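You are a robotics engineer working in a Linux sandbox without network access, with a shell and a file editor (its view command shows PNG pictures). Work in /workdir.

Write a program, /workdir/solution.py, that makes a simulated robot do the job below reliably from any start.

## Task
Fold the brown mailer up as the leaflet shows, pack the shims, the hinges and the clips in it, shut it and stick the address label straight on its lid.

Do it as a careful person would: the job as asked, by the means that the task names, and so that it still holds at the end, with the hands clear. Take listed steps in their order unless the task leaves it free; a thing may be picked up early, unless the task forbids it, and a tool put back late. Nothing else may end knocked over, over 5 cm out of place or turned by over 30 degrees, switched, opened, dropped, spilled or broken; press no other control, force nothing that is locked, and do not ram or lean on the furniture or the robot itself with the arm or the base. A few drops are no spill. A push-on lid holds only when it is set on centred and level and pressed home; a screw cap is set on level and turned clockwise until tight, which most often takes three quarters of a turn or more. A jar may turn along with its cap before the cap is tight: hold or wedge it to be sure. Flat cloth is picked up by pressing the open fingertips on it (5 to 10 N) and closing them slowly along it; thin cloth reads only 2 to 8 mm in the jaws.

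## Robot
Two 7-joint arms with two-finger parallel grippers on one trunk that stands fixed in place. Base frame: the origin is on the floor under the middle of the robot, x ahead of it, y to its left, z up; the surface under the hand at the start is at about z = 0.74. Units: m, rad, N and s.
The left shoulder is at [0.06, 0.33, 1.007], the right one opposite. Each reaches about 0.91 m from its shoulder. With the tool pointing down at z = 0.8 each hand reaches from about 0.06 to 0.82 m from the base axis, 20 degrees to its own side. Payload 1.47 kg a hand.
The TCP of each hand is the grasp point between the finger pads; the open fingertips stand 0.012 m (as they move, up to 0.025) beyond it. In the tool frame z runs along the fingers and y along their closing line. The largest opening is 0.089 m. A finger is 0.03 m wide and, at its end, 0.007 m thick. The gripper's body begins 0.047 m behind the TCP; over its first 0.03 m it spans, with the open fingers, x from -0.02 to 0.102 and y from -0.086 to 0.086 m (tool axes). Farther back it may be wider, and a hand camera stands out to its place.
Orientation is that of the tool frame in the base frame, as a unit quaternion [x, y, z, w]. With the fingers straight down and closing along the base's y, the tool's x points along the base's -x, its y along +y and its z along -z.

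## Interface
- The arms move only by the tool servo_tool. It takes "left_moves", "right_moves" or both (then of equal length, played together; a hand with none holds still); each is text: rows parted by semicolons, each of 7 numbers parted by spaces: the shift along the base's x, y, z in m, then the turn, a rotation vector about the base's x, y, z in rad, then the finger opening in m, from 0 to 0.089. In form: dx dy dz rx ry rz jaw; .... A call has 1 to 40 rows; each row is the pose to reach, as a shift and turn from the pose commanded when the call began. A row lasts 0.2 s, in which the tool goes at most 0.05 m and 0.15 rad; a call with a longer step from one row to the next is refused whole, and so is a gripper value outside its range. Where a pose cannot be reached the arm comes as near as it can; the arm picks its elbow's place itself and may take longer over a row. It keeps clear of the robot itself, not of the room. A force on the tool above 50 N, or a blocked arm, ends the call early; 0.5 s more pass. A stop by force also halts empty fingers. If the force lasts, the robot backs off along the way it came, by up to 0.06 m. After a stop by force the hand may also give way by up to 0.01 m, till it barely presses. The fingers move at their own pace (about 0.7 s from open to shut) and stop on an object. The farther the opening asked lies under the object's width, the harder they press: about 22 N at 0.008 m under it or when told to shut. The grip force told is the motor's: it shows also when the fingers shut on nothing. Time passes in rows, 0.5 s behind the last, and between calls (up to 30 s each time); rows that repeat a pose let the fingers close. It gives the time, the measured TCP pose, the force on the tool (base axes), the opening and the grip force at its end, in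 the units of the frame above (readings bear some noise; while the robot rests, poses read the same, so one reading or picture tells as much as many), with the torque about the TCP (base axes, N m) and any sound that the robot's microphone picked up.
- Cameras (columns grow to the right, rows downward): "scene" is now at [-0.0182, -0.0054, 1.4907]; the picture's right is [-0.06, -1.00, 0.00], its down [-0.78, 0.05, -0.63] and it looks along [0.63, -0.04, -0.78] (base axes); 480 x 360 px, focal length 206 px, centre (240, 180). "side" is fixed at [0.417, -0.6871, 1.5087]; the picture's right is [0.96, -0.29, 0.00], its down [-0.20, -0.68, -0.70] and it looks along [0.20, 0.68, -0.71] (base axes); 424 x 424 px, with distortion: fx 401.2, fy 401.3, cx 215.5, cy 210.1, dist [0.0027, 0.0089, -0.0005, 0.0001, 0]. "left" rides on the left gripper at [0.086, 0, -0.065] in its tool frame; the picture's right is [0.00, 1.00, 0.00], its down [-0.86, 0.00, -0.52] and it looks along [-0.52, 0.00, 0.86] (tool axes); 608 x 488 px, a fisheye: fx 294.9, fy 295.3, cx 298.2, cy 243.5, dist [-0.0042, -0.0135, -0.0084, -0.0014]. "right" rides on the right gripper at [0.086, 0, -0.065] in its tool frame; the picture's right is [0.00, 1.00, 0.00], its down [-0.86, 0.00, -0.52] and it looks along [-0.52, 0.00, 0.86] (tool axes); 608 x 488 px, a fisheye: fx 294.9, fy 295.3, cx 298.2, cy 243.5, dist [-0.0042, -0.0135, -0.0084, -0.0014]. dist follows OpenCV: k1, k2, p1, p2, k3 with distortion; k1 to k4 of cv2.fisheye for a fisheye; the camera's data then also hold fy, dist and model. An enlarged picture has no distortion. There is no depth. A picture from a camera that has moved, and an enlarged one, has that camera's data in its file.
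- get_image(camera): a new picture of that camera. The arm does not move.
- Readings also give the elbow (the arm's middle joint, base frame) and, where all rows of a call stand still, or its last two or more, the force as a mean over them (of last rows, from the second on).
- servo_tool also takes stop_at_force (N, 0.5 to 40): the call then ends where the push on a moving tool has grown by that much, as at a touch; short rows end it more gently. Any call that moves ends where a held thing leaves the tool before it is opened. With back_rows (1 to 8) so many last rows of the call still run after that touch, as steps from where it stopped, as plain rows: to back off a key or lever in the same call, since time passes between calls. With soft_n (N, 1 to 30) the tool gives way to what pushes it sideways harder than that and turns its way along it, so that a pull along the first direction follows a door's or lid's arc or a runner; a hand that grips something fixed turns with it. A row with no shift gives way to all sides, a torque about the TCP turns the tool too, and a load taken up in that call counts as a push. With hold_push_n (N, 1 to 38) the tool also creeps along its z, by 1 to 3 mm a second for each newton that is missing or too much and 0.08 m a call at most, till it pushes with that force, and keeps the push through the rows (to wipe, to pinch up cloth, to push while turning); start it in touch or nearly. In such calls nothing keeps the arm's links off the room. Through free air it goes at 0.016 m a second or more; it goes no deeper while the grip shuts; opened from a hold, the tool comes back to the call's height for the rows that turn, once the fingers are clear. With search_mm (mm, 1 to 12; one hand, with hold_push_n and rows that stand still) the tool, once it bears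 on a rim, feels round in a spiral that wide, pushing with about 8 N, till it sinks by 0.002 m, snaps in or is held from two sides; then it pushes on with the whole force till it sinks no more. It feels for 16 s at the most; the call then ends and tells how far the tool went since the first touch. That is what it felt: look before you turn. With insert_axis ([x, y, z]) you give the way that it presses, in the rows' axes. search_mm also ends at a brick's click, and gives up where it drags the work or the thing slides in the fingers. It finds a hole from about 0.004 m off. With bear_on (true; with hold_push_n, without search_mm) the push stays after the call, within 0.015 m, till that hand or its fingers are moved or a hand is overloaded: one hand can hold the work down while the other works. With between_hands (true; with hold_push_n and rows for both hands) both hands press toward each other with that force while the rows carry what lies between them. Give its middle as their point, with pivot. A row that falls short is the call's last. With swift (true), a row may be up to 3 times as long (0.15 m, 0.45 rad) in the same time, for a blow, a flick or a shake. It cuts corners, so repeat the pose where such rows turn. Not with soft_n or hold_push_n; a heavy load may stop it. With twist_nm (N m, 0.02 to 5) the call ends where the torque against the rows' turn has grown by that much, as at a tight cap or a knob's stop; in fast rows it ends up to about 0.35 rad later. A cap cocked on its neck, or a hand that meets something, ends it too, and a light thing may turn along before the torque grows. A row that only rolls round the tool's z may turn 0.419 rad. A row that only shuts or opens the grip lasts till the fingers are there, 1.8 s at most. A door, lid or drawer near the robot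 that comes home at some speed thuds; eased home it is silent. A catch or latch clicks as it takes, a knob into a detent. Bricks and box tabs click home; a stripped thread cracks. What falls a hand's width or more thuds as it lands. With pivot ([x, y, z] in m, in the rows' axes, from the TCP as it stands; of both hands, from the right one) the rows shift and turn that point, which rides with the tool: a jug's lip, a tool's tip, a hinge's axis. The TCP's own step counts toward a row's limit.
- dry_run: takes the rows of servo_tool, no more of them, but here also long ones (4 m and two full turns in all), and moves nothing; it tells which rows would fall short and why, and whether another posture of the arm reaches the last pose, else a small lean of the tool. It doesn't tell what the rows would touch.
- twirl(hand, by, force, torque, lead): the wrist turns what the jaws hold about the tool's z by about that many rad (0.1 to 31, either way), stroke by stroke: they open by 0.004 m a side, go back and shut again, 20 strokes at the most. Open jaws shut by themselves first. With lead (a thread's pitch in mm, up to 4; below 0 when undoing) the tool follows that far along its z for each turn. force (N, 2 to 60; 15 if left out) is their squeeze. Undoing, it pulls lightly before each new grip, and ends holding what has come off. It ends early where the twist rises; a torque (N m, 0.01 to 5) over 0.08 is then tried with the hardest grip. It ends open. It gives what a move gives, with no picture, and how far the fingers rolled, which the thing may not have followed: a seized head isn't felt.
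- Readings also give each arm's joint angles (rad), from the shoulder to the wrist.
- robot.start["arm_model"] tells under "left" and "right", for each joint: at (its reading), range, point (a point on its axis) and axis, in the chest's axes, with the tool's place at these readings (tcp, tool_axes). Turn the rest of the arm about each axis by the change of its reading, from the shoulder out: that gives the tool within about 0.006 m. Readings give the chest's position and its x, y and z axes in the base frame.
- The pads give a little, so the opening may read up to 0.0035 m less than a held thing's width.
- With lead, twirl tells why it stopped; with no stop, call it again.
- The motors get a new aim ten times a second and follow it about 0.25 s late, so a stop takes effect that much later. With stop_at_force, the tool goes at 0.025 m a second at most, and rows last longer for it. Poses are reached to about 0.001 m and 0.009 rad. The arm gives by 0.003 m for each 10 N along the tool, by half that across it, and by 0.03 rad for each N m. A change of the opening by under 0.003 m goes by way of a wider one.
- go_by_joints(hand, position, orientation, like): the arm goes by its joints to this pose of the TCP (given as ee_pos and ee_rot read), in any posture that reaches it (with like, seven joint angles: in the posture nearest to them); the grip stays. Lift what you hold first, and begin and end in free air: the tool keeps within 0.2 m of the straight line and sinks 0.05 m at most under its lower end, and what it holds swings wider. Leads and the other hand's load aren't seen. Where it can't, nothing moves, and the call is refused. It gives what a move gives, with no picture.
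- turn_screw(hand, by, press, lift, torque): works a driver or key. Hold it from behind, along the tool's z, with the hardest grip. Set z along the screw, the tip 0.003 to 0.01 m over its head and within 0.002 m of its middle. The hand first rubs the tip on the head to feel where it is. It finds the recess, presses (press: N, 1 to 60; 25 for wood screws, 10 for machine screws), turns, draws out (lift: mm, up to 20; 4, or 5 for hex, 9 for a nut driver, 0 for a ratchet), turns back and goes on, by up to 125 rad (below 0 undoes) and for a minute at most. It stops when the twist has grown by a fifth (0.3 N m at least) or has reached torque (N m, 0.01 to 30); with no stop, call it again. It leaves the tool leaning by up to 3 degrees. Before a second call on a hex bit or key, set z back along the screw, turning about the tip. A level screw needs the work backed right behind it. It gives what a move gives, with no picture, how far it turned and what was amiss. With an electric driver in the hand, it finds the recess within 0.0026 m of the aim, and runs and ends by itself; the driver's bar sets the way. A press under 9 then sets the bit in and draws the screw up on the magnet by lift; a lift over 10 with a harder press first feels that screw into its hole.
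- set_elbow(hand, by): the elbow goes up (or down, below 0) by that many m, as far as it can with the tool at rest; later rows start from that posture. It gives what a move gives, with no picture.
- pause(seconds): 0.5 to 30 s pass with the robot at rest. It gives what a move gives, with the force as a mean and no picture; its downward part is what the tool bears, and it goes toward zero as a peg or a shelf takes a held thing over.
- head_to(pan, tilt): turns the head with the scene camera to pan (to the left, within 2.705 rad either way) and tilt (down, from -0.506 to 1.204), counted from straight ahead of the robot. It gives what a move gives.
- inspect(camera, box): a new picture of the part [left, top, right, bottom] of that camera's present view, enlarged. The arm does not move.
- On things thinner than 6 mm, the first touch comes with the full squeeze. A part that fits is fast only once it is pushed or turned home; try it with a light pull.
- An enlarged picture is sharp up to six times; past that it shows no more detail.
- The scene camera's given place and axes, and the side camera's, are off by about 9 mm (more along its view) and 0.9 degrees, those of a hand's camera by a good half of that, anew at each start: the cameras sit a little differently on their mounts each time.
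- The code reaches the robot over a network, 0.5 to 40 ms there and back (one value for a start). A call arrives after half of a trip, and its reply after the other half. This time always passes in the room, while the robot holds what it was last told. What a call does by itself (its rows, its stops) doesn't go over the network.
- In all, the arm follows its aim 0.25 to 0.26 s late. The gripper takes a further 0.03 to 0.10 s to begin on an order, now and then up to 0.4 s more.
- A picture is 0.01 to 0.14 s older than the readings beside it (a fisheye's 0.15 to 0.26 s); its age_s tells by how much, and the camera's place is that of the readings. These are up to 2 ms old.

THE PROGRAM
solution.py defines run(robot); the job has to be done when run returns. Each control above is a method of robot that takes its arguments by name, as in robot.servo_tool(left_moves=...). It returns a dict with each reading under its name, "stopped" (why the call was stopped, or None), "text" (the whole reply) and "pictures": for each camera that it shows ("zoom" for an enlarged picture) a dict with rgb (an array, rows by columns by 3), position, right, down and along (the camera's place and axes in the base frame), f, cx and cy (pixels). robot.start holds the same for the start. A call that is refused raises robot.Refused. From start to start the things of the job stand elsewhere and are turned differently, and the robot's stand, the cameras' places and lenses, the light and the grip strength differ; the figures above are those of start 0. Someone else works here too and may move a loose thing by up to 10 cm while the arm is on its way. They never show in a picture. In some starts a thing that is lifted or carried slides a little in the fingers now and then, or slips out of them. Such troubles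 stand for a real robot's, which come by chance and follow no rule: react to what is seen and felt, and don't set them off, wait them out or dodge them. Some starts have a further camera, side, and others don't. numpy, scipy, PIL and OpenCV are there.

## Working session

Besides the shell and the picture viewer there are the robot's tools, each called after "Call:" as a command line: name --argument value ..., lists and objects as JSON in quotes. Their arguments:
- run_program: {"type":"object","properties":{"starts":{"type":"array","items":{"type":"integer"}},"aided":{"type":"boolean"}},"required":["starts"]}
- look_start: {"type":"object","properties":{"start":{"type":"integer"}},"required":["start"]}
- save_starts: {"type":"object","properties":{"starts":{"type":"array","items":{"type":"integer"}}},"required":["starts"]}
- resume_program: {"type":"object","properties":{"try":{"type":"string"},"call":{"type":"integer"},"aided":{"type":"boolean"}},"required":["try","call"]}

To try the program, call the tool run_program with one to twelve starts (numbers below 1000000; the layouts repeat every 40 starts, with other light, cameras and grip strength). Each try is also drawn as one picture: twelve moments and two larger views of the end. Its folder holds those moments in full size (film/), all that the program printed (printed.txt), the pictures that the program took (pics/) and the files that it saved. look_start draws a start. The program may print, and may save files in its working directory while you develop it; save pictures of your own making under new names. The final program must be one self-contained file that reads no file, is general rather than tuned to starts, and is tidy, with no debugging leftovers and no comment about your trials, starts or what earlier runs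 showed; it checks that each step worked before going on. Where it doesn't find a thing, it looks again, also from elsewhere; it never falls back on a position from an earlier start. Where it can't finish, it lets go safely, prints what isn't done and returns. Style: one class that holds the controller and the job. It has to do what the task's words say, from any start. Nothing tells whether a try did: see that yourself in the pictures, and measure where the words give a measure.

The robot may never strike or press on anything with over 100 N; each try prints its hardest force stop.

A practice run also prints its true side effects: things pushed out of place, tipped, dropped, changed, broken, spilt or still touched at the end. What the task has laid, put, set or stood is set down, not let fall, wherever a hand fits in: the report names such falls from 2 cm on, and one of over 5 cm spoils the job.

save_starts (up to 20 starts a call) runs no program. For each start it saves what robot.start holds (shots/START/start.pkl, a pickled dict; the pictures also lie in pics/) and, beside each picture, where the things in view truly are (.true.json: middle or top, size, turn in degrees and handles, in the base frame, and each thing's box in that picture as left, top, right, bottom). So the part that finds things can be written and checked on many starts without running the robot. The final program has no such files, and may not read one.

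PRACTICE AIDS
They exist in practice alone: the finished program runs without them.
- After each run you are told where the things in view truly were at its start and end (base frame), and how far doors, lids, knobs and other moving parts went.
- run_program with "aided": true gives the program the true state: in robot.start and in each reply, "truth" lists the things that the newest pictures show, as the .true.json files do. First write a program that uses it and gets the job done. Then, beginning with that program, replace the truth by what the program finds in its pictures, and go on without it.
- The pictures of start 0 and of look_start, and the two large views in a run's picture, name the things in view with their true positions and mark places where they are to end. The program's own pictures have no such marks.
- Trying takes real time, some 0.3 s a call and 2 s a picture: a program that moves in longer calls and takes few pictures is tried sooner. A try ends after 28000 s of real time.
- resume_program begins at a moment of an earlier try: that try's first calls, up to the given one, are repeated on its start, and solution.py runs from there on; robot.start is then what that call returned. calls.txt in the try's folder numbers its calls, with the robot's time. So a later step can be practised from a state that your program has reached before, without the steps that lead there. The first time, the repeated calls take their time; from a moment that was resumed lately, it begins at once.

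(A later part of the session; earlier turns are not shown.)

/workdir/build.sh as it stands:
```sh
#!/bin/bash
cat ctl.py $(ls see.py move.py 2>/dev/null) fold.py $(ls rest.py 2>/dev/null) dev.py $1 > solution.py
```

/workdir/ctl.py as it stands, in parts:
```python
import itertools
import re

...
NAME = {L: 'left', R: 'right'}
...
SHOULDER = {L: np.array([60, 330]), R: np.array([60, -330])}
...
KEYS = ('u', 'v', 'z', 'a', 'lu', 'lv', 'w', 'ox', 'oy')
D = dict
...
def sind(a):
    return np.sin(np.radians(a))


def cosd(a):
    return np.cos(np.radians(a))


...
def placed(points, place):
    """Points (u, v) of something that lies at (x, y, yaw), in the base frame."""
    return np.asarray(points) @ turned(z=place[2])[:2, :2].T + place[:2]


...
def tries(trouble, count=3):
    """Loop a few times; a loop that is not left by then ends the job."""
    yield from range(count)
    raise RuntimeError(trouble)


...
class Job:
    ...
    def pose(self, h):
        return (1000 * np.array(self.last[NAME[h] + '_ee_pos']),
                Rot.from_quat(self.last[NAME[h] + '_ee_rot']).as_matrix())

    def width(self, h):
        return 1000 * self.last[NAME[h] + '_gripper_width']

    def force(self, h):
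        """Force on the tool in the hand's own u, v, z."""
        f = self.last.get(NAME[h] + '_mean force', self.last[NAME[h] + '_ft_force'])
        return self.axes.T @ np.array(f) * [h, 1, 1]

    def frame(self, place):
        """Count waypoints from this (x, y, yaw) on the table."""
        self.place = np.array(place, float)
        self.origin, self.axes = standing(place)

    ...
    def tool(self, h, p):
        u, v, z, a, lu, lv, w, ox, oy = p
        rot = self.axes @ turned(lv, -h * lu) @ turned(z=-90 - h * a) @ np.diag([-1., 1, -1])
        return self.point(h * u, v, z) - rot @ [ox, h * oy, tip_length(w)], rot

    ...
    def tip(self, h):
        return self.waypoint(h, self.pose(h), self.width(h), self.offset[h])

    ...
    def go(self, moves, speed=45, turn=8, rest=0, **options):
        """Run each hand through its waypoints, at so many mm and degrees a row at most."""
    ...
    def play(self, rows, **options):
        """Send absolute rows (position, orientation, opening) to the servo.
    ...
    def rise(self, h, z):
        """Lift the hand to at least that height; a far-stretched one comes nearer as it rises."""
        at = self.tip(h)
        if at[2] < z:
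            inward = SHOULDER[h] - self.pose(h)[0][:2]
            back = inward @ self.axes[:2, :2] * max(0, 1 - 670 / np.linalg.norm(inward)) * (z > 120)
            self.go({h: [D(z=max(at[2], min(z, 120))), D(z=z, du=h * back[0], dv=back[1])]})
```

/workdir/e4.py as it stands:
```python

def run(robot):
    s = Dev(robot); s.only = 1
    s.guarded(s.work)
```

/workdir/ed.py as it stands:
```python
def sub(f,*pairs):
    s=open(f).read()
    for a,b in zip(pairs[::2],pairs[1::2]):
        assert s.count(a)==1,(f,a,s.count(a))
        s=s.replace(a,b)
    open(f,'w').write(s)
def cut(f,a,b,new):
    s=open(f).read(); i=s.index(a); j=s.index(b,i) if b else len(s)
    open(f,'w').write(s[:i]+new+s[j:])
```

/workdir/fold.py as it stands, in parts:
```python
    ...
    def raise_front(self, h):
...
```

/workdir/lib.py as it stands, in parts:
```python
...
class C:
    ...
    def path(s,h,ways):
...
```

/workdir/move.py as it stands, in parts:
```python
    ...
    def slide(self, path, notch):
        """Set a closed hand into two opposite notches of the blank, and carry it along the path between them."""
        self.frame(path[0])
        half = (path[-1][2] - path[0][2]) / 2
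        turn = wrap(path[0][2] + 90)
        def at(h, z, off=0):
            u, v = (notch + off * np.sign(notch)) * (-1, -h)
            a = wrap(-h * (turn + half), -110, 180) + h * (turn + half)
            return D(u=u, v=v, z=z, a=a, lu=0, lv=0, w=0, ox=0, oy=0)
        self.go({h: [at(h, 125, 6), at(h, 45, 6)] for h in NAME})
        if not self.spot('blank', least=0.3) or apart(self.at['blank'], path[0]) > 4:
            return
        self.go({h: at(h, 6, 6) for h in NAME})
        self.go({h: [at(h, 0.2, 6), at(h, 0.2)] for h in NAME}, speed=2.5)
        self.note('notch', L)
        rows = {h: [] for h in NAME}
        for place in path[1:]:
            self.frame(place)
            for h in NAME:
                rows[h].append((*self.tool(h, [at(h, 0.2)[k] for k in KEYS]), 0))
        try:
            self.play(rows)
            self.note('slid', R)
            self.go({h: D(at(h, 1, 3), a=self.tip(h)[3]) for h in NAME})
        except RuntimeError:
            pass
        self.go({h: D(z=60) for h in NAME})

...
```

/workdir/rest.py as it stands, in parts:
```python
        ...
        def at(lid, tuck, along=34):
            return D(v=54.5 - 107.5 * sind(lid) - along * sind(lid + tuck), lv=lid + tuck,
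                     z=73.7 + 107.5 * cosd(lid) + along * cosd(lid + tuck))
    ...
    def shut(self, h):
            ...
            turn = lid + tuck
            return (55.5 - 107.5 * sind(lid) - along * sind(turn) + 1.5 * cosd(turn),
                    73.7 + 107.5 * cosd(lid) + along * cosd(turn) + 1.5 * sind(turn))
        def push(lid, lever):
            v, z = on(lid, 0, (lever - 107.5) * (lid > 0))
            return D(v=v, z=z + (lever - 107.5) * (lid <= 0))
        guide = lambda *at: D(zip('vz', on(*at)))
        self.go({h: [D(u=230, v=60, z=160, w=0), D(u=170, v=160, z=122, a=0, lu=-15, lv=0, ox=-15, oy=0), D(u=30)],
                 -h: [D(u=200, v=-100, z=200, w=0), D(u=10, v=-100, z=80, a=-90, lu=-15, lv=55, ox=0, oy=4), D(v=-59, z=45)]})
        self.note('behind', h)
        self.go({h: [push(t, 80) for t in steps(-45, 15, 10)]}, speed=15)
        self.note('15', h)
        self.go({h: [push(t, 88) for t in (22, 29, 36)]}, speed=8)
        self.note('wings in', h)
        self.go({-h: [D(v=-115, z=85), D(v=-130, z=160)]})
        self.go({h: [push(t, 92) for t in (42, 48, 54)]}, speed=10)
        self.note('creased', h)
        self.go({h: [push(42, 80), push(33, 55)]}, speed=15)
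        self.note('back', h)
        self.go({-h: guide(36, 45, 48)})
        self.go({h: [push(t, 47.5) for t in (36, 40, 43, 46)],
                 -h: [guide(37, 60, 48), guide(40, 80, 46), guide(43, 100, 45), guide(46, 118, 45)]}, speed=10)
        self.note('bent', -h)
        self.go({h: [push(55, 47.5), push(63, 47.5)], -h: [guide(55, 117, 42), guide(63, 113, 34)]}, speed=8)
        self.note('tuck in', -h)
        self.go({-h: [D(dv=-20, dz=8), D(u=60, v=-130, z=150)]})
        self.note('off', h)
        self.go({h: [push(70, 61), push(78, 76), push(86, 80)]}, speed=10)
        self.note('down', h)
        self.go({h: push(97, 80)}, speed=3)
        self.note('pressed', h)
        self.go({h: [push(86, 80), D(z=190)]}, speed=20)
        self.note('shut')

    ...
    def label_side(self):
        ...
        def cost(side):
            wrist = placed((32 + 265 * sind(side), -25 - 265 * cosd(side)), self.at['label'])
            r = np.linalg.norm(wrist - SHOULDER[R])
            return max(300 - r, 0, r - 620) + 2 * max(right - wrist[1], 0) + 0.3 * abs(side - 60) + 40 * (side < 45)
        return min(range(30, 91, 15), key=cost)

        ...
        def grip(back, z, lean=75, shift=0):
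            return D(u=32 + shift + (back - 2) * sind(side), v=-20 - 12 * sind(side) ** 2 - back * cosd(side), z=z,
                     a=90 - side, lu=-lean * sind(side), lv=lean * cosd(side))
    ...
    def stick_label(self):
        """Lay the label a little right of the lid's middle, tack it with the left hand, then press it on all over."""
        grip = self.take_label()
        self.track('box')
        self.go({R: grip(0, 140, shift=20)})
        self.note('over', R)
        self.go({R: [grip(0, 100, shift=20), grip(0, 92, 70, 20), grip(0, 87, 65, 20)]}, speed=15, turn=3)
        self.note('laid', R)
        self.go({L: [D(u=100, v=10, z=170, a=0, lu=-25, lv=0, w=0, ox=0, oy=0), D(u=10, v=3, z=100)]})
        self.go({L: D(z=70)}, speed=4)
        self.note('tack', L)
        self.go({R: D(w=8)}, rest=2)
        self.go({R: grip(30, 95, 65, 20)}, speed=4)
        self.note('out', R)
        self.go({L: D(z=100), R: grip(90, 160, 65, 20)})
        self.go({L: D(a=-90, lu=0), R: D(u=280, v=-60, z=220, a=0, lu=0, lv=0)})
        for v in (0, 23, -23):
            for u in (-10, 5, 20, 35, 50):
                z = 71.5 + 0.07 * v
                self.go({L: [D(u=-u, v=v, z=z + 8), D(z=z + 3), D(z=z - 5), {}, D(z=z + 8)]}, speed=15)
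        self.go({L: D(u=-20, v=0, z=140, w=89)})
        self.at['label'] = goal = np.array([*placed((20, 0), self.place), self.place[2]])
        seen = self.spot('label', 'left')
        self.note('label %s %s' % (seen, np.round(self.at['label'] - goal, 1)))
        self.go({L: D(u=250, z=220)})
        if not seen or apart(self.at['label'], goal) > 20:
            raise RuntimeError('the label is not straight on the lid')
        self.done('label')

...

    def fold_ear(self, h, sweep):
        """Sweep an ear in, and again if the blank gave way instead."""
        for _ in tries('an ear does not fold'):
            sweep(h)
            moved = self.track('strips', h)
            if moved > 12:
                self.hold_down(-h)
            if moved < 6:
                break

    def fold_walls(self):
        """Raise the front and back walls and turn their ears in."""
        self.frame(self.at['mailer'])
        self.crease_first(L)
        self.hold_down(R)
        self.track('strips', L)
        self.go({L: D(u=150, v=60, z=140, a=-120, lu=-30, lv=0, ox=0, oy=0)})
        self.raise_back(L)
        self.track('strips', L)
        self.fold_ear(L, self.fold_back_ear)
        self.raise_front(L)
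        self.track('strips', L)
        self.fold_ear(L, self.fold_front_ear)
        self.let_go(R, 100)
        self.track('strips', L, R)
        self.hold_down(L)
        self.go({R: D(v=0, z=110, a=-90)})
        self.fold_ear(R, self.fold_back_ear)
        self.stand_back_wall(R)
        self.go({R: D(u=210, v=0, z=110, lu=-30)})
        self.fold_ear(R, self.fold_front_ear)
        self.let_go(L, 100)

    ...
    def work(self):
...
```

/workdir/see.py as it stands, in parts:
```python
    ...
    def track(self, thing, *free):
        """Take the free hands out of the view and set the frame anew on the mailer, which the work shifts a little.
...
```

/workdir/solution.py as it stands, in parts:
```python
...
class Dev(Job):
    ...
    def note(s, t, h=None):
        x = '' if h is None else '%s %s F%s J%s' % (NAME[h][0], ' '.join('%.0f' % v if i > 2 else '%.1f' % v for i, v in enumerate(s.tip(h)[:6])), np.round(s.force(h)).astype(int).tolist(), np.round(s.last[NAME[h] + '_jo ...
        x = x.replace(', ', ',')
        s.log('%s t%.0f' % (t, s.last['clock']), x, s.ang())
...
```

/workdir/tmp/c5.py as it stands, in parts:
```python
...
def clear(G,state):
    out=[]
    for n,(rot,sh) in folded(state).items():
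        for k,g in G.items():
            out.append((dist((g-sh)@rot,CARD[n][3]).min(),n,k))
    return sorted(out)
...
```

```bash
cd /workdir && grep -A18 '## close' runs/081_start0/log.txt | cut -c1-200; grep -A40 '## stick' runs/081_start16/log.txt | cut -c1-220
```

```text
## close call 318
   see tray 0.97 [494, 0, -90] err 0.6 -0.6 0.3
behind t486 r 31.5 159.1 121.4 0 -14 -0 F[1,1,0] J[0.7,1.2,0.0] b(-1,0 y-0 t0) tuF=58 li=-37 Rliwi=88 Rin=94
15 t490 r 30.8 36.4 152.5 -0 -15 0 F[0,1,0] J[0.6,1.0,0.1] b(-1,-1 y-0 t0) li=16 tuF=58 Rliwi=88 Rto=86
wings in t491 r 30.1 5.9 145.6 -0 -15 -0 F[0,1,0] J[0.5,0.9,0.2] b(-1,-1 y-0 t0) li=34 tuF=58 Rliwi=88 Rto=86 Lliwi=88
creased t494 r 29.9 -18.3 129.4 0 -15 -0 F[0,0,2] J[0.5,0.8,0.2] b(-1,-5 y-2 t0) li=50 tuF=58 Rliwi=88 Rto=86 Rin=94
back t495 r 30.8 26.4 120.6 0 -15 -0 F[0,1,0] J[0.6,0.9,0.1] b(-1,-5 y-2 t0) li=26 Rliwi=88 tuF=58 Rto=86 Rin=94 Lliwi=88
bent t499 l 9.5 -36.7 104.8 -91 -15 55 F[1,-3,0] J[-2.2,0.5,1.3] b(-1,-6 y-2 t0) li=28 tuF=118 Rliwi=88 Lliwi=88 Rto=86
tuck in t500 l 9.8 -45.7 87.1 -91 -15 55 F[0,-3,-3] J[-2.2,0.6,1.4] b(-1,-6 y-2 t0) tuF=116 li=40 Rliwi=88 Rto=86 Lliwi=88
off t502 r 29.6 14.9 99.5 0 -15 -0 F[0,2,4] J[0.6,0.8,0.0] b(-1,-6 y-2 t0) li=52 Rliwi=88 Rto=86 tuF=62 Rin=94
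down t504 r 29.6 -22.4 83.6 0 -15 -0 F[-1,2,3] J[0.6,0.7,0.1] b(-1,-31 y-9 t0) li=77 Rto=86 Rliwi=89 Rin=94 tuF=62
pressed t505 r 29.6 -23.5 76.9 0 -15 -1 F[4,-5,19] J[0.7,0.7,0.0] b(-1,-31 y-9 t0) li=86 Rto=86 Rliwi=89 Rin=94 tuF=52
shut t507  b(-1,-31 y-9 t0) tuF=52 li=47 Rliwi=89 Lliwi=89 Rto=86
ajar 0.73 t512  b(-1,-31 y-9 t0) Rliwi=89 Rto=86 Rin=94 li=47 tuF=52 Lliwi=89
   see tray 0.92 [464, 0, -99] err -0.6 -0.2 -0.4
behind t520 r 29.9 161.1 122.5 0 -15 0 F[-1,0,0] J[0.8,1.0,0.1] b(-0,1 y0 t0) tuF=52 li=47 Lliwi=89 Rliwi=89
15 t524 r 30.7 35.3 152.2 -0 -15 0 F[0,0,-1] J[0.5,0.8,0.3] b(-0,1 y0 t0) li=47 tuF=52 Lliwi=89 Rliwi=89
wings in t526 r 30.2 4.9 145.3 -0 -15 0 F[-1,0,0] J[0.4,0.8,0.4] b(-0,1 y0 t0) li=47 tuF=52 Rliwi=89 Lliwi=89 Rto=86
creased t528 r 30.7 -17.4 129.5 0 -15 0 F[0,1,0] J[0.4,0.7,0.4] b(-0,1 y0 t0) li=52 tuF=52 Rliwi=89 Rto=86 Rin=94
## stick_label call 374
   see label 0.87 [445, -421, -89] err -0.2 0.4 0.3
pinch side 60 w0.7 t608 r 30.6 -28.9 80.5 30 -65 38 F[0,-1,5] J[-0.1,1.0,-0.3] b(-421,39 y-8 t0) label [0, 0, 80] y-0 t0
rolled t610 r 28.0 -28.9 85.6 23 -47 33 F[-1,3,3] J[-0.2,0.7,-0.3] b(-421,39 y-8 t0) label [-2, 0, 84] y-0 t1
lifted t612 r 29.0 -29.9 92.3 23 -47 33 F[-1,0,-1] J[-0.2,0.7,-0.3] b(-421,39 y-8 t0) label [-1, -2, 88] y-0 t12
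up t613 r 30.4 -28.8 140.1 30 -65 37 F[0,1,0] J[-0.1,1.0,-0.2] b(-421,39 y-8 t0) label [2, -2, 123] y2 t24
   see box 0.99 [475, 1, -97] err 1.5 0.6 0.4
over t616 r 49.8 -26.5 138.0 30 -65 38 F[-1,0,1] J[0.0,-0.9,-0.1] b(1,-1 y-0 t0) label [22, 1, 120] y2 t26
laid t617 r 50.9 -31.6 89.4 30 -57 32 F[0,-1,0] J[0.2,-1.0,-0.1] b(1,-1 y-0 t0) label [21, -3, 84] y2 t10
tack t623 l 9.5 3.6 75.3 -0 -25 -0 F[3,-4,9] J[-0.7,0.7,0.9] b(1,-1 y-0 t0) label [21, -3, 84] y2 t12
out t626 r 75.8 -43.7 94.8 30 -56 32 F[0,0,0] J[0.2,-0.9,-0.1] b(1,-1 y-0 t0) label [22, -3, 74] y2 t3
   ! ['right hand out of reach, approached as far as the arm can: r']  ow 1 (row 1: the arm would meet the robot's body; short by 0.012 m and 0.087 rad)
   ! ['right hand out of reach, approached as far as the arm can: r']  ow 1 (row 1: the arm would meet the robot's body; short by 0.011 m and 0.087 rad)
   ! ['right hand out of reach, approached as far as the arm can: r']  ow 1 (row 1: the arm would meet the robot's body; short by 0.012 m and 0.087 rad)
   ! ['right hand out of reach, approached as far as the arm can: r']  ow 1 (row 1: the arm would meet the robot's body; short by 0.013 m and 0.087 rad)
   ! ['right hand out of reach, approached as far as the arm can: r']  ow 1 (row 1: the arm would meet the robot's body; short by 0.012 m and 0.087 rad)
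   ! ['right hand out of reach, approached as far as the arm can: r']  ow 1 (row 1: the arm would meet the robot's body; short by 0.012 m and 0.087 rad)
   ! ['right hand out of reach, approached as far as the arm can: r']  ow 1 (row 1: the arm would meet the robot's body; short by 0.013 m and 0.087 rad)
['guarded:1259', 'work:1179', 'f:1283', 'stick_label:1057', 'go:1233', 'go:224', 'play:270'] RuntimeError('the arm does not get where it should')
FAIL t632 l 9.3 3.2 99.9 -11 -22 -0 F[0,1,0] J[-0.8,0.8,0.7] b(1,-1 y-0 t0) label [22, -3, 73] y2 t2
FAIL t632 r 130.2 -74.4 159.5 30 -55 32 F[-1,0,0] J[0.5,-0.6,0.0] b(1,-1 y-0 t0) label [22, -3, 73] y2 t2
```

```bash
cd /workdir
cat > tmp/p82.py <<'EOF'
import sys; sys.path.insert(0, '/workdir')
from ed import *
cut('rest.py', "        self.go({h: [push(t, 88) for t in (22, 29, 36)]}, speed=8)", "        self.go({h: push(97, 80)}, speed=3)", '''        self.go({h: [push(t, 88) for t in (22, 29, 36)] + [push(t, 92) for t in (42, 47, 52)]}, speed=8)
        self.note('creased', h)
        self.go({h: [push(42, 80), push(33, 55)]}, speed=15)
        self.note('back', h)
        self.go({-h: [D(v=-115, z=75), D(v=-130, z=160), guide(36, 45, 48)]})
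        self.go({h: [push(t, 47.5) for t in (38, 42, 46, 50)],
                 -h: [guide(37, 60, 48), guide(40, 80, 46), guide(43, 100, 45), guide(46, 118, 45)]}, speed=10)
        self.note('bent', -h)
        self.go({h: [push(57, 56), push(64, 66), push(71, 76)],
                 -h: [guide(54, 117, 42), guide(62, 113, 33), guide(68, 107, 26)]}, speed=8)
        self.note('tuck in', -h)
        self.go({-h: [D(dv=-20, dz=8), D(u=60, v=-130, z=150)]})
        self.note('off', h)
        self.go({h: [push(78, 78), push(86, 80)]}, speed=10)
        self.note('down', h)
''')
sub('rest.py', "D(v=-59, z=45)]})", "D(v=-59, z=35)]})",
"""        self.go({L: D(z=100), R: grip(90, 160, 65, 20)})
        self.go({L: D(a=-90, lu=0), R: D(u=280, v=-60, z=220, a=0, lu=0, lv=0)})
""", """        self.go({L: D(z=100), R: grip(40, 130, 65, 20)})
        self.go({R: [D(z=190, lu=0, lv=0), D(u=280, v=0, z=220)]})
        self.go({L: D(a=-90, lu=0)})
""",
"""            wrist = placed((32 + 265 * sind(side), -25 - 265 * cosd(side)), self.at['label'])
            r = np.linalg.norm(wrist - SHOULDER[R])
            return max(300 - r, 0, r - 620) + 2 * max(right - wrist[1], 0) + 0.3 * abs(side - 60) + 40 * (side < 45)
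""", """            wrist = np.array([32 + 265 * sind(side), -25 - 265 * cosd(side)])
            taking, laying = placed(wrist, self.at['label']), placed(wrist + (20, 0), self.at['mailer'])
            reach = sum(max(300 - r, 0, r - 620) for r in np.linalg.norm([taking, laying] - SHOULDER[R], axis=1))
            return reach + 2 * max(right - taking[1], 0) + 0.3 * abs(side - 60) + 40 * (side < 45)
""",
'''    def fold_ear(self, h, sweep):
        """Sweep an ear in, and again if the blank gave way instead."""
        for _ in tries('an ear does not fold'):
            sweep(h)
            moved = self.track('strips', h)
''', '''    def fold_firmly(self, h, stroke):
        """Fold a flap, and again if the blank gave way instead."""
        for _ in tries('the blank gives way and does not fold', 4):
            stroke(h)
            moved = self.track('strips', h)
            self.note('moved %.1f' % moved)
''',
"""        self.raise_front(L)
        self.track('strips', L)
""", """        self.fold_firmly(L, self.raise_front)
""")
s = open('rest.py').read().replace('self.fold_ear(', 'self.fold_firmly(')
s += '''
    def withdraw(self):
        """Set down what is carried, let go, and lift the hands clear."""
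        self.pressing.clear()
        self.cmd = {h: self.pose(h) for h in NAME}
        for h in NAME:
            with contextlib.suppress(RuntimeError, self.robot.Refused):
                if h == L and self.load:
                    self.go({h: D(z=7)}, stop_at_force=6)
                    self.load = None
                self.go({h: D(dz=1, w=min(self.width(h) + 12, 89))}, rest=1)
                self.rise(h, 220)

    def run(self):
        try:
            self.work()
            print('The mailer is folded, packed, shut and labelled.')
        except (RuntimeError, ValueError, self.robot.Refused) as trouble:
            print('Giving up: %s. Not done: %s.' % (trouble, ', '.join(self.todo)))
            self.withdraw()
'''
open('rest.py', 'w').write(s)
sub('ctl.py', 'import itertools\n', 'import contextlib\nimport itertools\n')
cut('move.py', "        rows = {h: [] for h in NAME}\n        for place in path[1:]:", "        self.go({h: D(z=60) for h in NAME})", '''        height = {h: 0.2 for h in NAME}
        with contextlib.suppress(RuntimeError):
            for stretch in np.array_split(path[1:], (len(path) + 3) // 5):
                rows = {h: [] for h in NAME}
                for place in stretch:
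                    self.frame(place)
                    for h in NAME:
                        rows[h].append((*self.tool(h, [at(h, height[h])[k] for k in KEYS]), 0))
                self.play(rows, stop_at_force=12)
                self.note('slide %s' % [(round(height[h], 1), round(self.tip(h)[2], 1), self.force(h).round().astype(int).tolist()) for h in NAME])
                if any(np.linalg.norm(self.force(h)[:2]) > 10 + self.force(h)[2] for h in NAME):
                    break
                for h in NAME:
                    height[h] += 0.6 if self.force(h)[2] > 5 else -0.4 * (self.tip(h)[2] > 1.2)
            self.go({h: D(at(h, 1.5, 3), a=self.tip(h)[3]) for h in NAME}, stop_at_force=12)
''')
EOF
python3 tmp/p82.py && cat > final.py <<'EOF'
"""Builds the tidy solution.py"""
import re
HEAD = '''"""Fold the mailer, pack the shims, hinges and clips in it, shut it and stick the address label on its lid.

Lengths are in mm and angles in degrees. The hands are led by waypoints in the frame of the thing that they work on:
u runs outward on the hand's own side, v away from the robot and z up from the table. A waypoint also holds the
hand's turn a, its leans lu and lv, its opening w, and the point (ox, oy) of the fingertips that is led.
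A key with a leading d is a step from the waypoint before.
"""
'''
text = HEAD + ''.join(open(f).read() for f in ('ctl.py', 'see.py', 'move.py', 'fold.py', 'rest.py'))
text = ''.join(l for l in text.splitlines(True) if not re.match(r'\s*self\.(note|seen|heard)\(', l))
text = re.sub(r'\n{3,}(?=    )', '\n\n', text)
text = re.sub(r'(?<=[^\n])\n(    # -----)', r'\n\n\1', text)
open('solution.py', 'w').write(text.rstrip() + '\n\n\ndef run(robot):\n    Job(robot).run()\n')
EOF
python3 final.py && python3 -m pyflakes solution.py 2>&1 | head; python3 -c "import ast;ast.parse(open('solution.py').read())" && wc solution.py; ./build.sh e4.py && python3 -c "import ast;ast.parse(open('solution.py').read())"; cat runs/081_start22/printed.txt; nproc
```

```text
python3.13: No module named pyflakes
 1152  7632 60721 solution.py
2
```

Call:
run_program --starts '[41,42,43,44,46,47,53,57,73,75]' --aided true

```text
start 41: the program ran to its end; ended at 623 s after 415 calls; force stops 0; side effects: none; picture: runs/082_start41/film.png
truly, at the start (base frame, m): brown mailer middle [0.441, -0.175, 0.741], turned -66.0 degrees; shims middle [0.425, 0.213, 0.748], turned -40.0 degrees; brown mailer inside top [0.445, -0.173, 0.743], turned -66.0 degrees; hinges middle [0.705, 0.104, 0.748], turned -58.0 degrees; clips middle [0.588, 0.237, 0.748], turned -14.0 degrees; address label middle [0.498, -0.496, 0.815], turned -91.0 degrees; brown mailer front wall middle [0.358, -0.212, 0.741], turned to 0.0 degrees (shut 90.0, open 0.0); brown mailer right outer wall middle [0.496, -0.298, 0.741], turned to -0.0 degrees (shut 90.0, open 0.0); brown mailer right front ear middle [0.408, -0.321, 0.741], turned to -0.0 degrees (shut 90.0, open 0.0); brown mailer back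 wall middle [0.525, -0.137, 0.741], turned to -0.0 degrees (shut 90.0, open 0.0); brown mailer right wall top middle [0.513, -0.334, 0.741], turned to 0.0 degrees (shut 90.0, open 0.0); brown mailer right back ear middle [0.573, -0.247, 0.741], turned to 0.0 degrees (shut 90.0, open 0.0); brown mailer right inner wall middle [0.528, -0.369, 0.741], turned to 0.0 degrees (shut 90.0, open 0.0); brown mailer left front ear middle [0.31, -0.103, 0.741], turned to -0.0 degrees (shut 90.0, open 0.0); brown mailer left outer wall middle [0.386, -0.052, 0.741], turned to -0.0 degrees (shut 90.0, open 0.0); brown mailer left lid wing middle [0.56, 0.003, 0.741], turned to 0.0 degrees (shut 90.0, open 0.0)
truly, at the end (base frame, m): brown mailer middle [0.49, -0.016, 0.741], turned -115.0 degrees; shims middle [0.495, -0.019, 0.751], turned -114.0 degrees; brown mailer inside top [0.493, -0.018, 0.743], turned -115.0 degrees; hinges middle [0.494, -0.018, 0.767], turned -114.0 degrees; clips middle [0.496, -0.019, 0.783], turned -114.0 degrees; address label middle [0.498, -0.496, 0.815], turned -91.0 degrees; brown mailer right wall top middle [0.45, -0.102, 0.814], turned to 82.2 degrees (shut 90.0, open 0.0); brown mailer right lid wing middle [0.449, -0.093, 0.823], turned to 89.0 degrees (shut 90.0, open 0.0); brown mailer right outer wall middle [0.448, -0.105, 0.778], turned to 89.7 degrees (shut 90.0, open 0.0); brown mailer right inner wall middle [0.451, -0.099, 0.779], turned to 97.2 degrees (shut 90.0, open 0.0); brown mailer right back ear middle [0.477, -0.115, 0.776], turned to 89.5 degrees (shut 90.0, open 0.0); brown mailer right front ear middle [0.422, -0.09, 0.776], turned to 89.5 degrees (shut 90.0, open 0.0); brown mailer left lid wing middle [0.522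, 0.065, 0.823], turned to 88.8 degrees (shut 90.0, open 0.0); brown mailer left wall top middle [0.53, 0.07, 0.814], turned to 88.4 degrees (shut 90.0, open 0.0); brown mailer left front ear middle [0.502, 0.083, 0.776], turned to 89.5 degrees (shut 90.0, open 0.0); brown mailer tuck flap middle [0.432, 0.011, 0.867], turned to 53.9 degrees (shut 90.0, open 0.0)
truly, parts that move: brown mailer front wall turns from 90 (shut) to 0 (open) degrees: 0 at the start, 0 to 150.7 on the way, 91.1 at the end; brown mailer right outer wall turns from 90 (shut) to 0 (open) degrees: -0 at the start, -0.1 to 90.3 on the way, 89.7 at the end; brown mailer right front ear turns from 90 (shut) to 0 (open) degrees: -0 at the start, -29.4 to 172 on the way, 89.5 at the end; brown mailer back wall turns from 90 (shut) to 0 (open) degrees: -0 at the start, -0 to 145.8 on the way, 91.1 at the end; brown mailer right wall top turns from 90 (shut) to 0 (open) degrees: 0 at the start, -0.6 to 98.1 on the way, 82.2 at the end; brown mailer right back ear turns from 90 (shut) to 0 (open) degrees: 0 at the start, -16 to 165.5 on the way, 89.5 at the end; brown mailer right inner wall turns from 90 (shut) to 0 (open) degrees: 0 at the start, -0.4 to 109.4 on the way, 97.2 at the end; brown mailer left front ear turns from 90 (shut) to 0 (open) degrees: -0 at the start, -12.9 to 168.2 on the way, 89.5 at the end
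FAIL ['shut', 'label'] the lid does not stay shut

start 42: the program ran to its end; ended at 565 s after 356 calls; force stops 0; side effects: none; picture: runs/082_start42/film.png
truly, at the start (base frame, m): brown mailer middle [0.502, 0.004, 0.741], turned -99.0 degrees; shims middle [0.434, 0.283, 0.748], turned 84.0 degrees; brown mailer inside top [0.506, 0.003, 0.743], turned -99.0 degrees; hinges middle [0.641, 0.218, 0.748], turned -131.0 degrees; clips middle [0.654, 0.333, 0.748], turned 174.0 degrees; address label middle [0.549, -0.426, 0.815], turned -71.0 degrees; brown mailer right wall top middle [0.476, -0.168, 0.741], turned to 0.0 degrees (shut 90.0, open 0.0); brown mailer right inner wall middle [0.47, -0.206, 0.741], turned to 0.0 degrees (shut 90.0, open 0.0); brown mailer right outer wall middle [0.482, -0.129, 0.741], turned to -0.0 degrees (shut 90.0, open 0.0); brown mailer right front ear middle [0.395, -0.101, 0.741], turned to -0.0 degrees (shut 90.0, open 0.0); brown mailer left front ear middle [0.431, 0.136, 0.741], turned to -0.0 degrees (shut 90.0, open 0.0); brown mailer right back ear middle [0.573, -0.128, 0.741], turned to 0.0 degrees (shut 90.0, open 0.0); brown mailer left inner wall middle [0.534, 0.214, 0.741], turned to 0.0 degrees (shut 90.0, open 0.0); brown mailer left wall top middle [0.528, 0.176, 0.741], turned to 0.0 degrees (shut 90.0, open 0.0); brown mailer left outer wall middle [0.522, 0.137, 0.741], turned to -0.0 degrees (shut 90.0, open 0.0); brown mailer front wall middle [0.412, 0.018, 0.741], turned to 0.0 degrees (shut 90.0, open 0.0)
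truly, at the end (base frame, m): brown mailer middle [0.513, -0.015, 0.741], turned -113.0 degrees; shims middle [0.518, -0.014, 0.751], turned 67.0 degrees; brown mailer inside top [0.517, -0.017, 0.743], turned -113.0 degrees; hinges middle [0.517, -0.014, 0.767], turned -113.0 degrees; clips middle [0.519, -0.016, 0.783], turned 67.0 degrees; address label middle [0.549, -0.426, 0.815], turned -71.0 degrees; brown mailer tuck flap middle [0.454, 0.01, 0.867], turned to 53.8 degrees (shut 90.0, open 0.0); brown mailer lid middle [0.523, -0.019, 0.845], turned to 52.7 degrees (shut 90.0, open 0.0); brown mailer right lid wing middle [0.475, -0.092, 0.824], turned to 91.9 degrees (shut 90.0, open 0.0); brown mailer right wall top middle [0.476, -0.103, 0.814], turned to 83.8 degrees (shut 90.0, open 0.0); brown mailer front wall middle [0.462, 0.007, 0.777], turned to 90.4 degrees (shut 90.0, open 0.0); brown mailer left lid wing middle [0.543, 0.067, 0.824], turned to 88.8 degrees (shut 90.0, open 0.0); brown mailer right inner wall middle [0.477, -0.099, 0.779], turned to 95.6 degrees (shut 90.0, open 0.0); brown mailer right front ear middle [0.448, -0.091, 0.776], turned to 89.5 degrees (shut 90.0, open 0.0); brown mailer right outer wall middle [0.474, -0.106, 0.778], turned to 89.7 degrees (shut 90.0, open 0.0); brown mailer left front ear middle [0.522, 0.084, 0.776], turned to 89.5 degrees (shut 90.0, open 0.0)
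truly, parts that move: brown mailer right wall top turns from 90 (shut) to 0 (open) degrees: 0 at the start, -0.4 to 87.3 on the way, 83.8 at the end; brown mailer right inner wall turns from 90 (shut) to 0 (open) degrees: 0 at the start, -0.5 to 109.7 on the way, 95.6 at the end; brown mailer right outer wall turns from 90 (shut) to 0 (open) degrees: -0 at the start, -0 to 90.3 on the way, 89.7 at the end; brown mailer right front ear turns from 90 (shut) to 0 (open) degrees: -0 at the start, -16 to 169.4 on the way, 89.5 at the end; brown mailer left front ear turns from 90 (shut) to 0 (open) degrees: -0 at the start, -6.5 to 169.2 on the way, 89.5 at the end; brown mailer right back ear turns from 90 (shut) to 0 (open) degrees: 0 at the start, -18.3 to 162.5 on the way, 89.5 at the end; brown mailer left inner wall turns from 90 (shut) to 0 (open) degrees: 0 at the start, 0 to 109.3 on the way, 88.8 at the end; brown mailer left wall top turns from 90 (shut) to 0 (open) degrees: 0 at the start, -0.4 to 97.9 on the way, 90.6 at the end
FAIL ['shut', 'label'] a move was cut short: stopped in row 1 (left hand): the arm was blocked (arm near the robot's body);

start 43: the program ran to its end; ended at 341 s after 230 calls; force stops 0; side effects: parcel left front ear is still touched; parcel left back ear is still touched; parcel right side is still touched; parcel right inner is still touched; picture: runs/082_start43/film.png
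truly, at the start (base frame, m): brown mailer middle [0.559, 0.029, 0.741], turned -80.0 degrees; shims middle [0.611, 0.321, 0.748], turned -8.0 degrees; brown mailer inside top [0.563, 0.03, 0.743], turned -80.0 degrees; hinges middle [0.791, 0.336, 0.748], turned -179.0 degrees; clips middle [0.714, 0.448, 0.748], turned -28.0 degrees; address label middle [0.493, -0.356, 0.815], turned -121.0 degrees; brown mailer right front ear middle [0.49, -0.104, 0.741], turned to -0.0 degrees (shut 90.0, open 0.0); brown mailer front wall middle [0.469, 0.014, 0.741], turned to 0.0 degrees (shut 90.0, open 0.0); brown mailer right outer wall middle [0.582, -0.103, 0.741], turned to -0.0 degrees (shut 90.0, open 0.0); brown mailer right wall top middle [0.588, -0.142, 0.741], turned to 0.0 degrees (shut 90.0, open 0.0); brown mailer right inner wall middle [0.595, -0.18, 0.741], turned to 0.0 degrees (shut 90.0, open 0.0); brown mailer left front ear middle [0.45, 0.132, 0.741], turned to -0.0 degrees (shut 90.0, open 0.0); brown mailer left inner wall middle [0.523, 0.239, 0.741], turned to 0.0 degrees (shut 90.0, open 0.0); brown mailer right back ear middle [0.668, -0.074, 0.741], turned to 0.0 degrees (shut 90.0, open 0.0); brown mailer left wall top middle [0.53, 0.201, 0.741], turned to 0.0 degrees (shut 90.0, open 0.0); brown mailer back wall middle [0.649, 0.045, 0.741], turned to -0.0 degrees (shut 90.0, open 0.0)
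truly, at the end (base frame, m): brown mailer middle [0.51, 0.042, 0.742], turned -86.0 degrees; shims middle [0.748, 0.339, 0.748], turned 0.0 degrees; brown mailer inside top [0.514, 0.042, 0.743], turned -86.0 degrees; hinges middle [0.606, 0.442, 0.748], turned 91.0 degrees; clips middle [0.714, 0.448, 0.748], turned -28.0 degrees; address label middle [0.493, -0.356, 0.815], turned -121.0 degrees; brown mailer right inner wall middle [0.516, -0.049, 0.78], turned to 109.3 degrees (shut 90.0, open 0.0); brown mailer right outer wall middle [0.516, -0.056, 0.778], turned to 89.9 degrees (shut 90.0, open 0.0); brown mailer left front ear middle [0.474, 0.135, 0.776], turned to 89.3 degrees (shut 90.0, open 0.0); brown mailer right back ear middle [0.547, -0.051, 0.776], turned to 89.5 degrees (shut 90.0, open 0.0); brown mailer left back ear middle [0.535, 0.139, 0.777], turned to 89.3 degrees (shut 90.0, open 0.0); brown mailer right front ear middle [0.486, -0.055, 0.776], turned to 89.5 degrees (shut 90.0, open 0.0); brown mailer right wall top middle [0.516, -0.053, 0.815], turned to 69.2 degrees (shut 90.0, open 0.0); brown mailer left outer wall middle [0.501, 0.176, 0.742], turned to 0.1 degrees (shut 90.0, open 0.0); brown mailer left wall top middle [0.499, 0.215, 0.742], turned to -0.3 degrees (shut 90.0, open 0.0); brown mailer back wall middle [0.566, 0.045, 0.778], turned to 89.4 degrees (shut 90.0, open 0.0)
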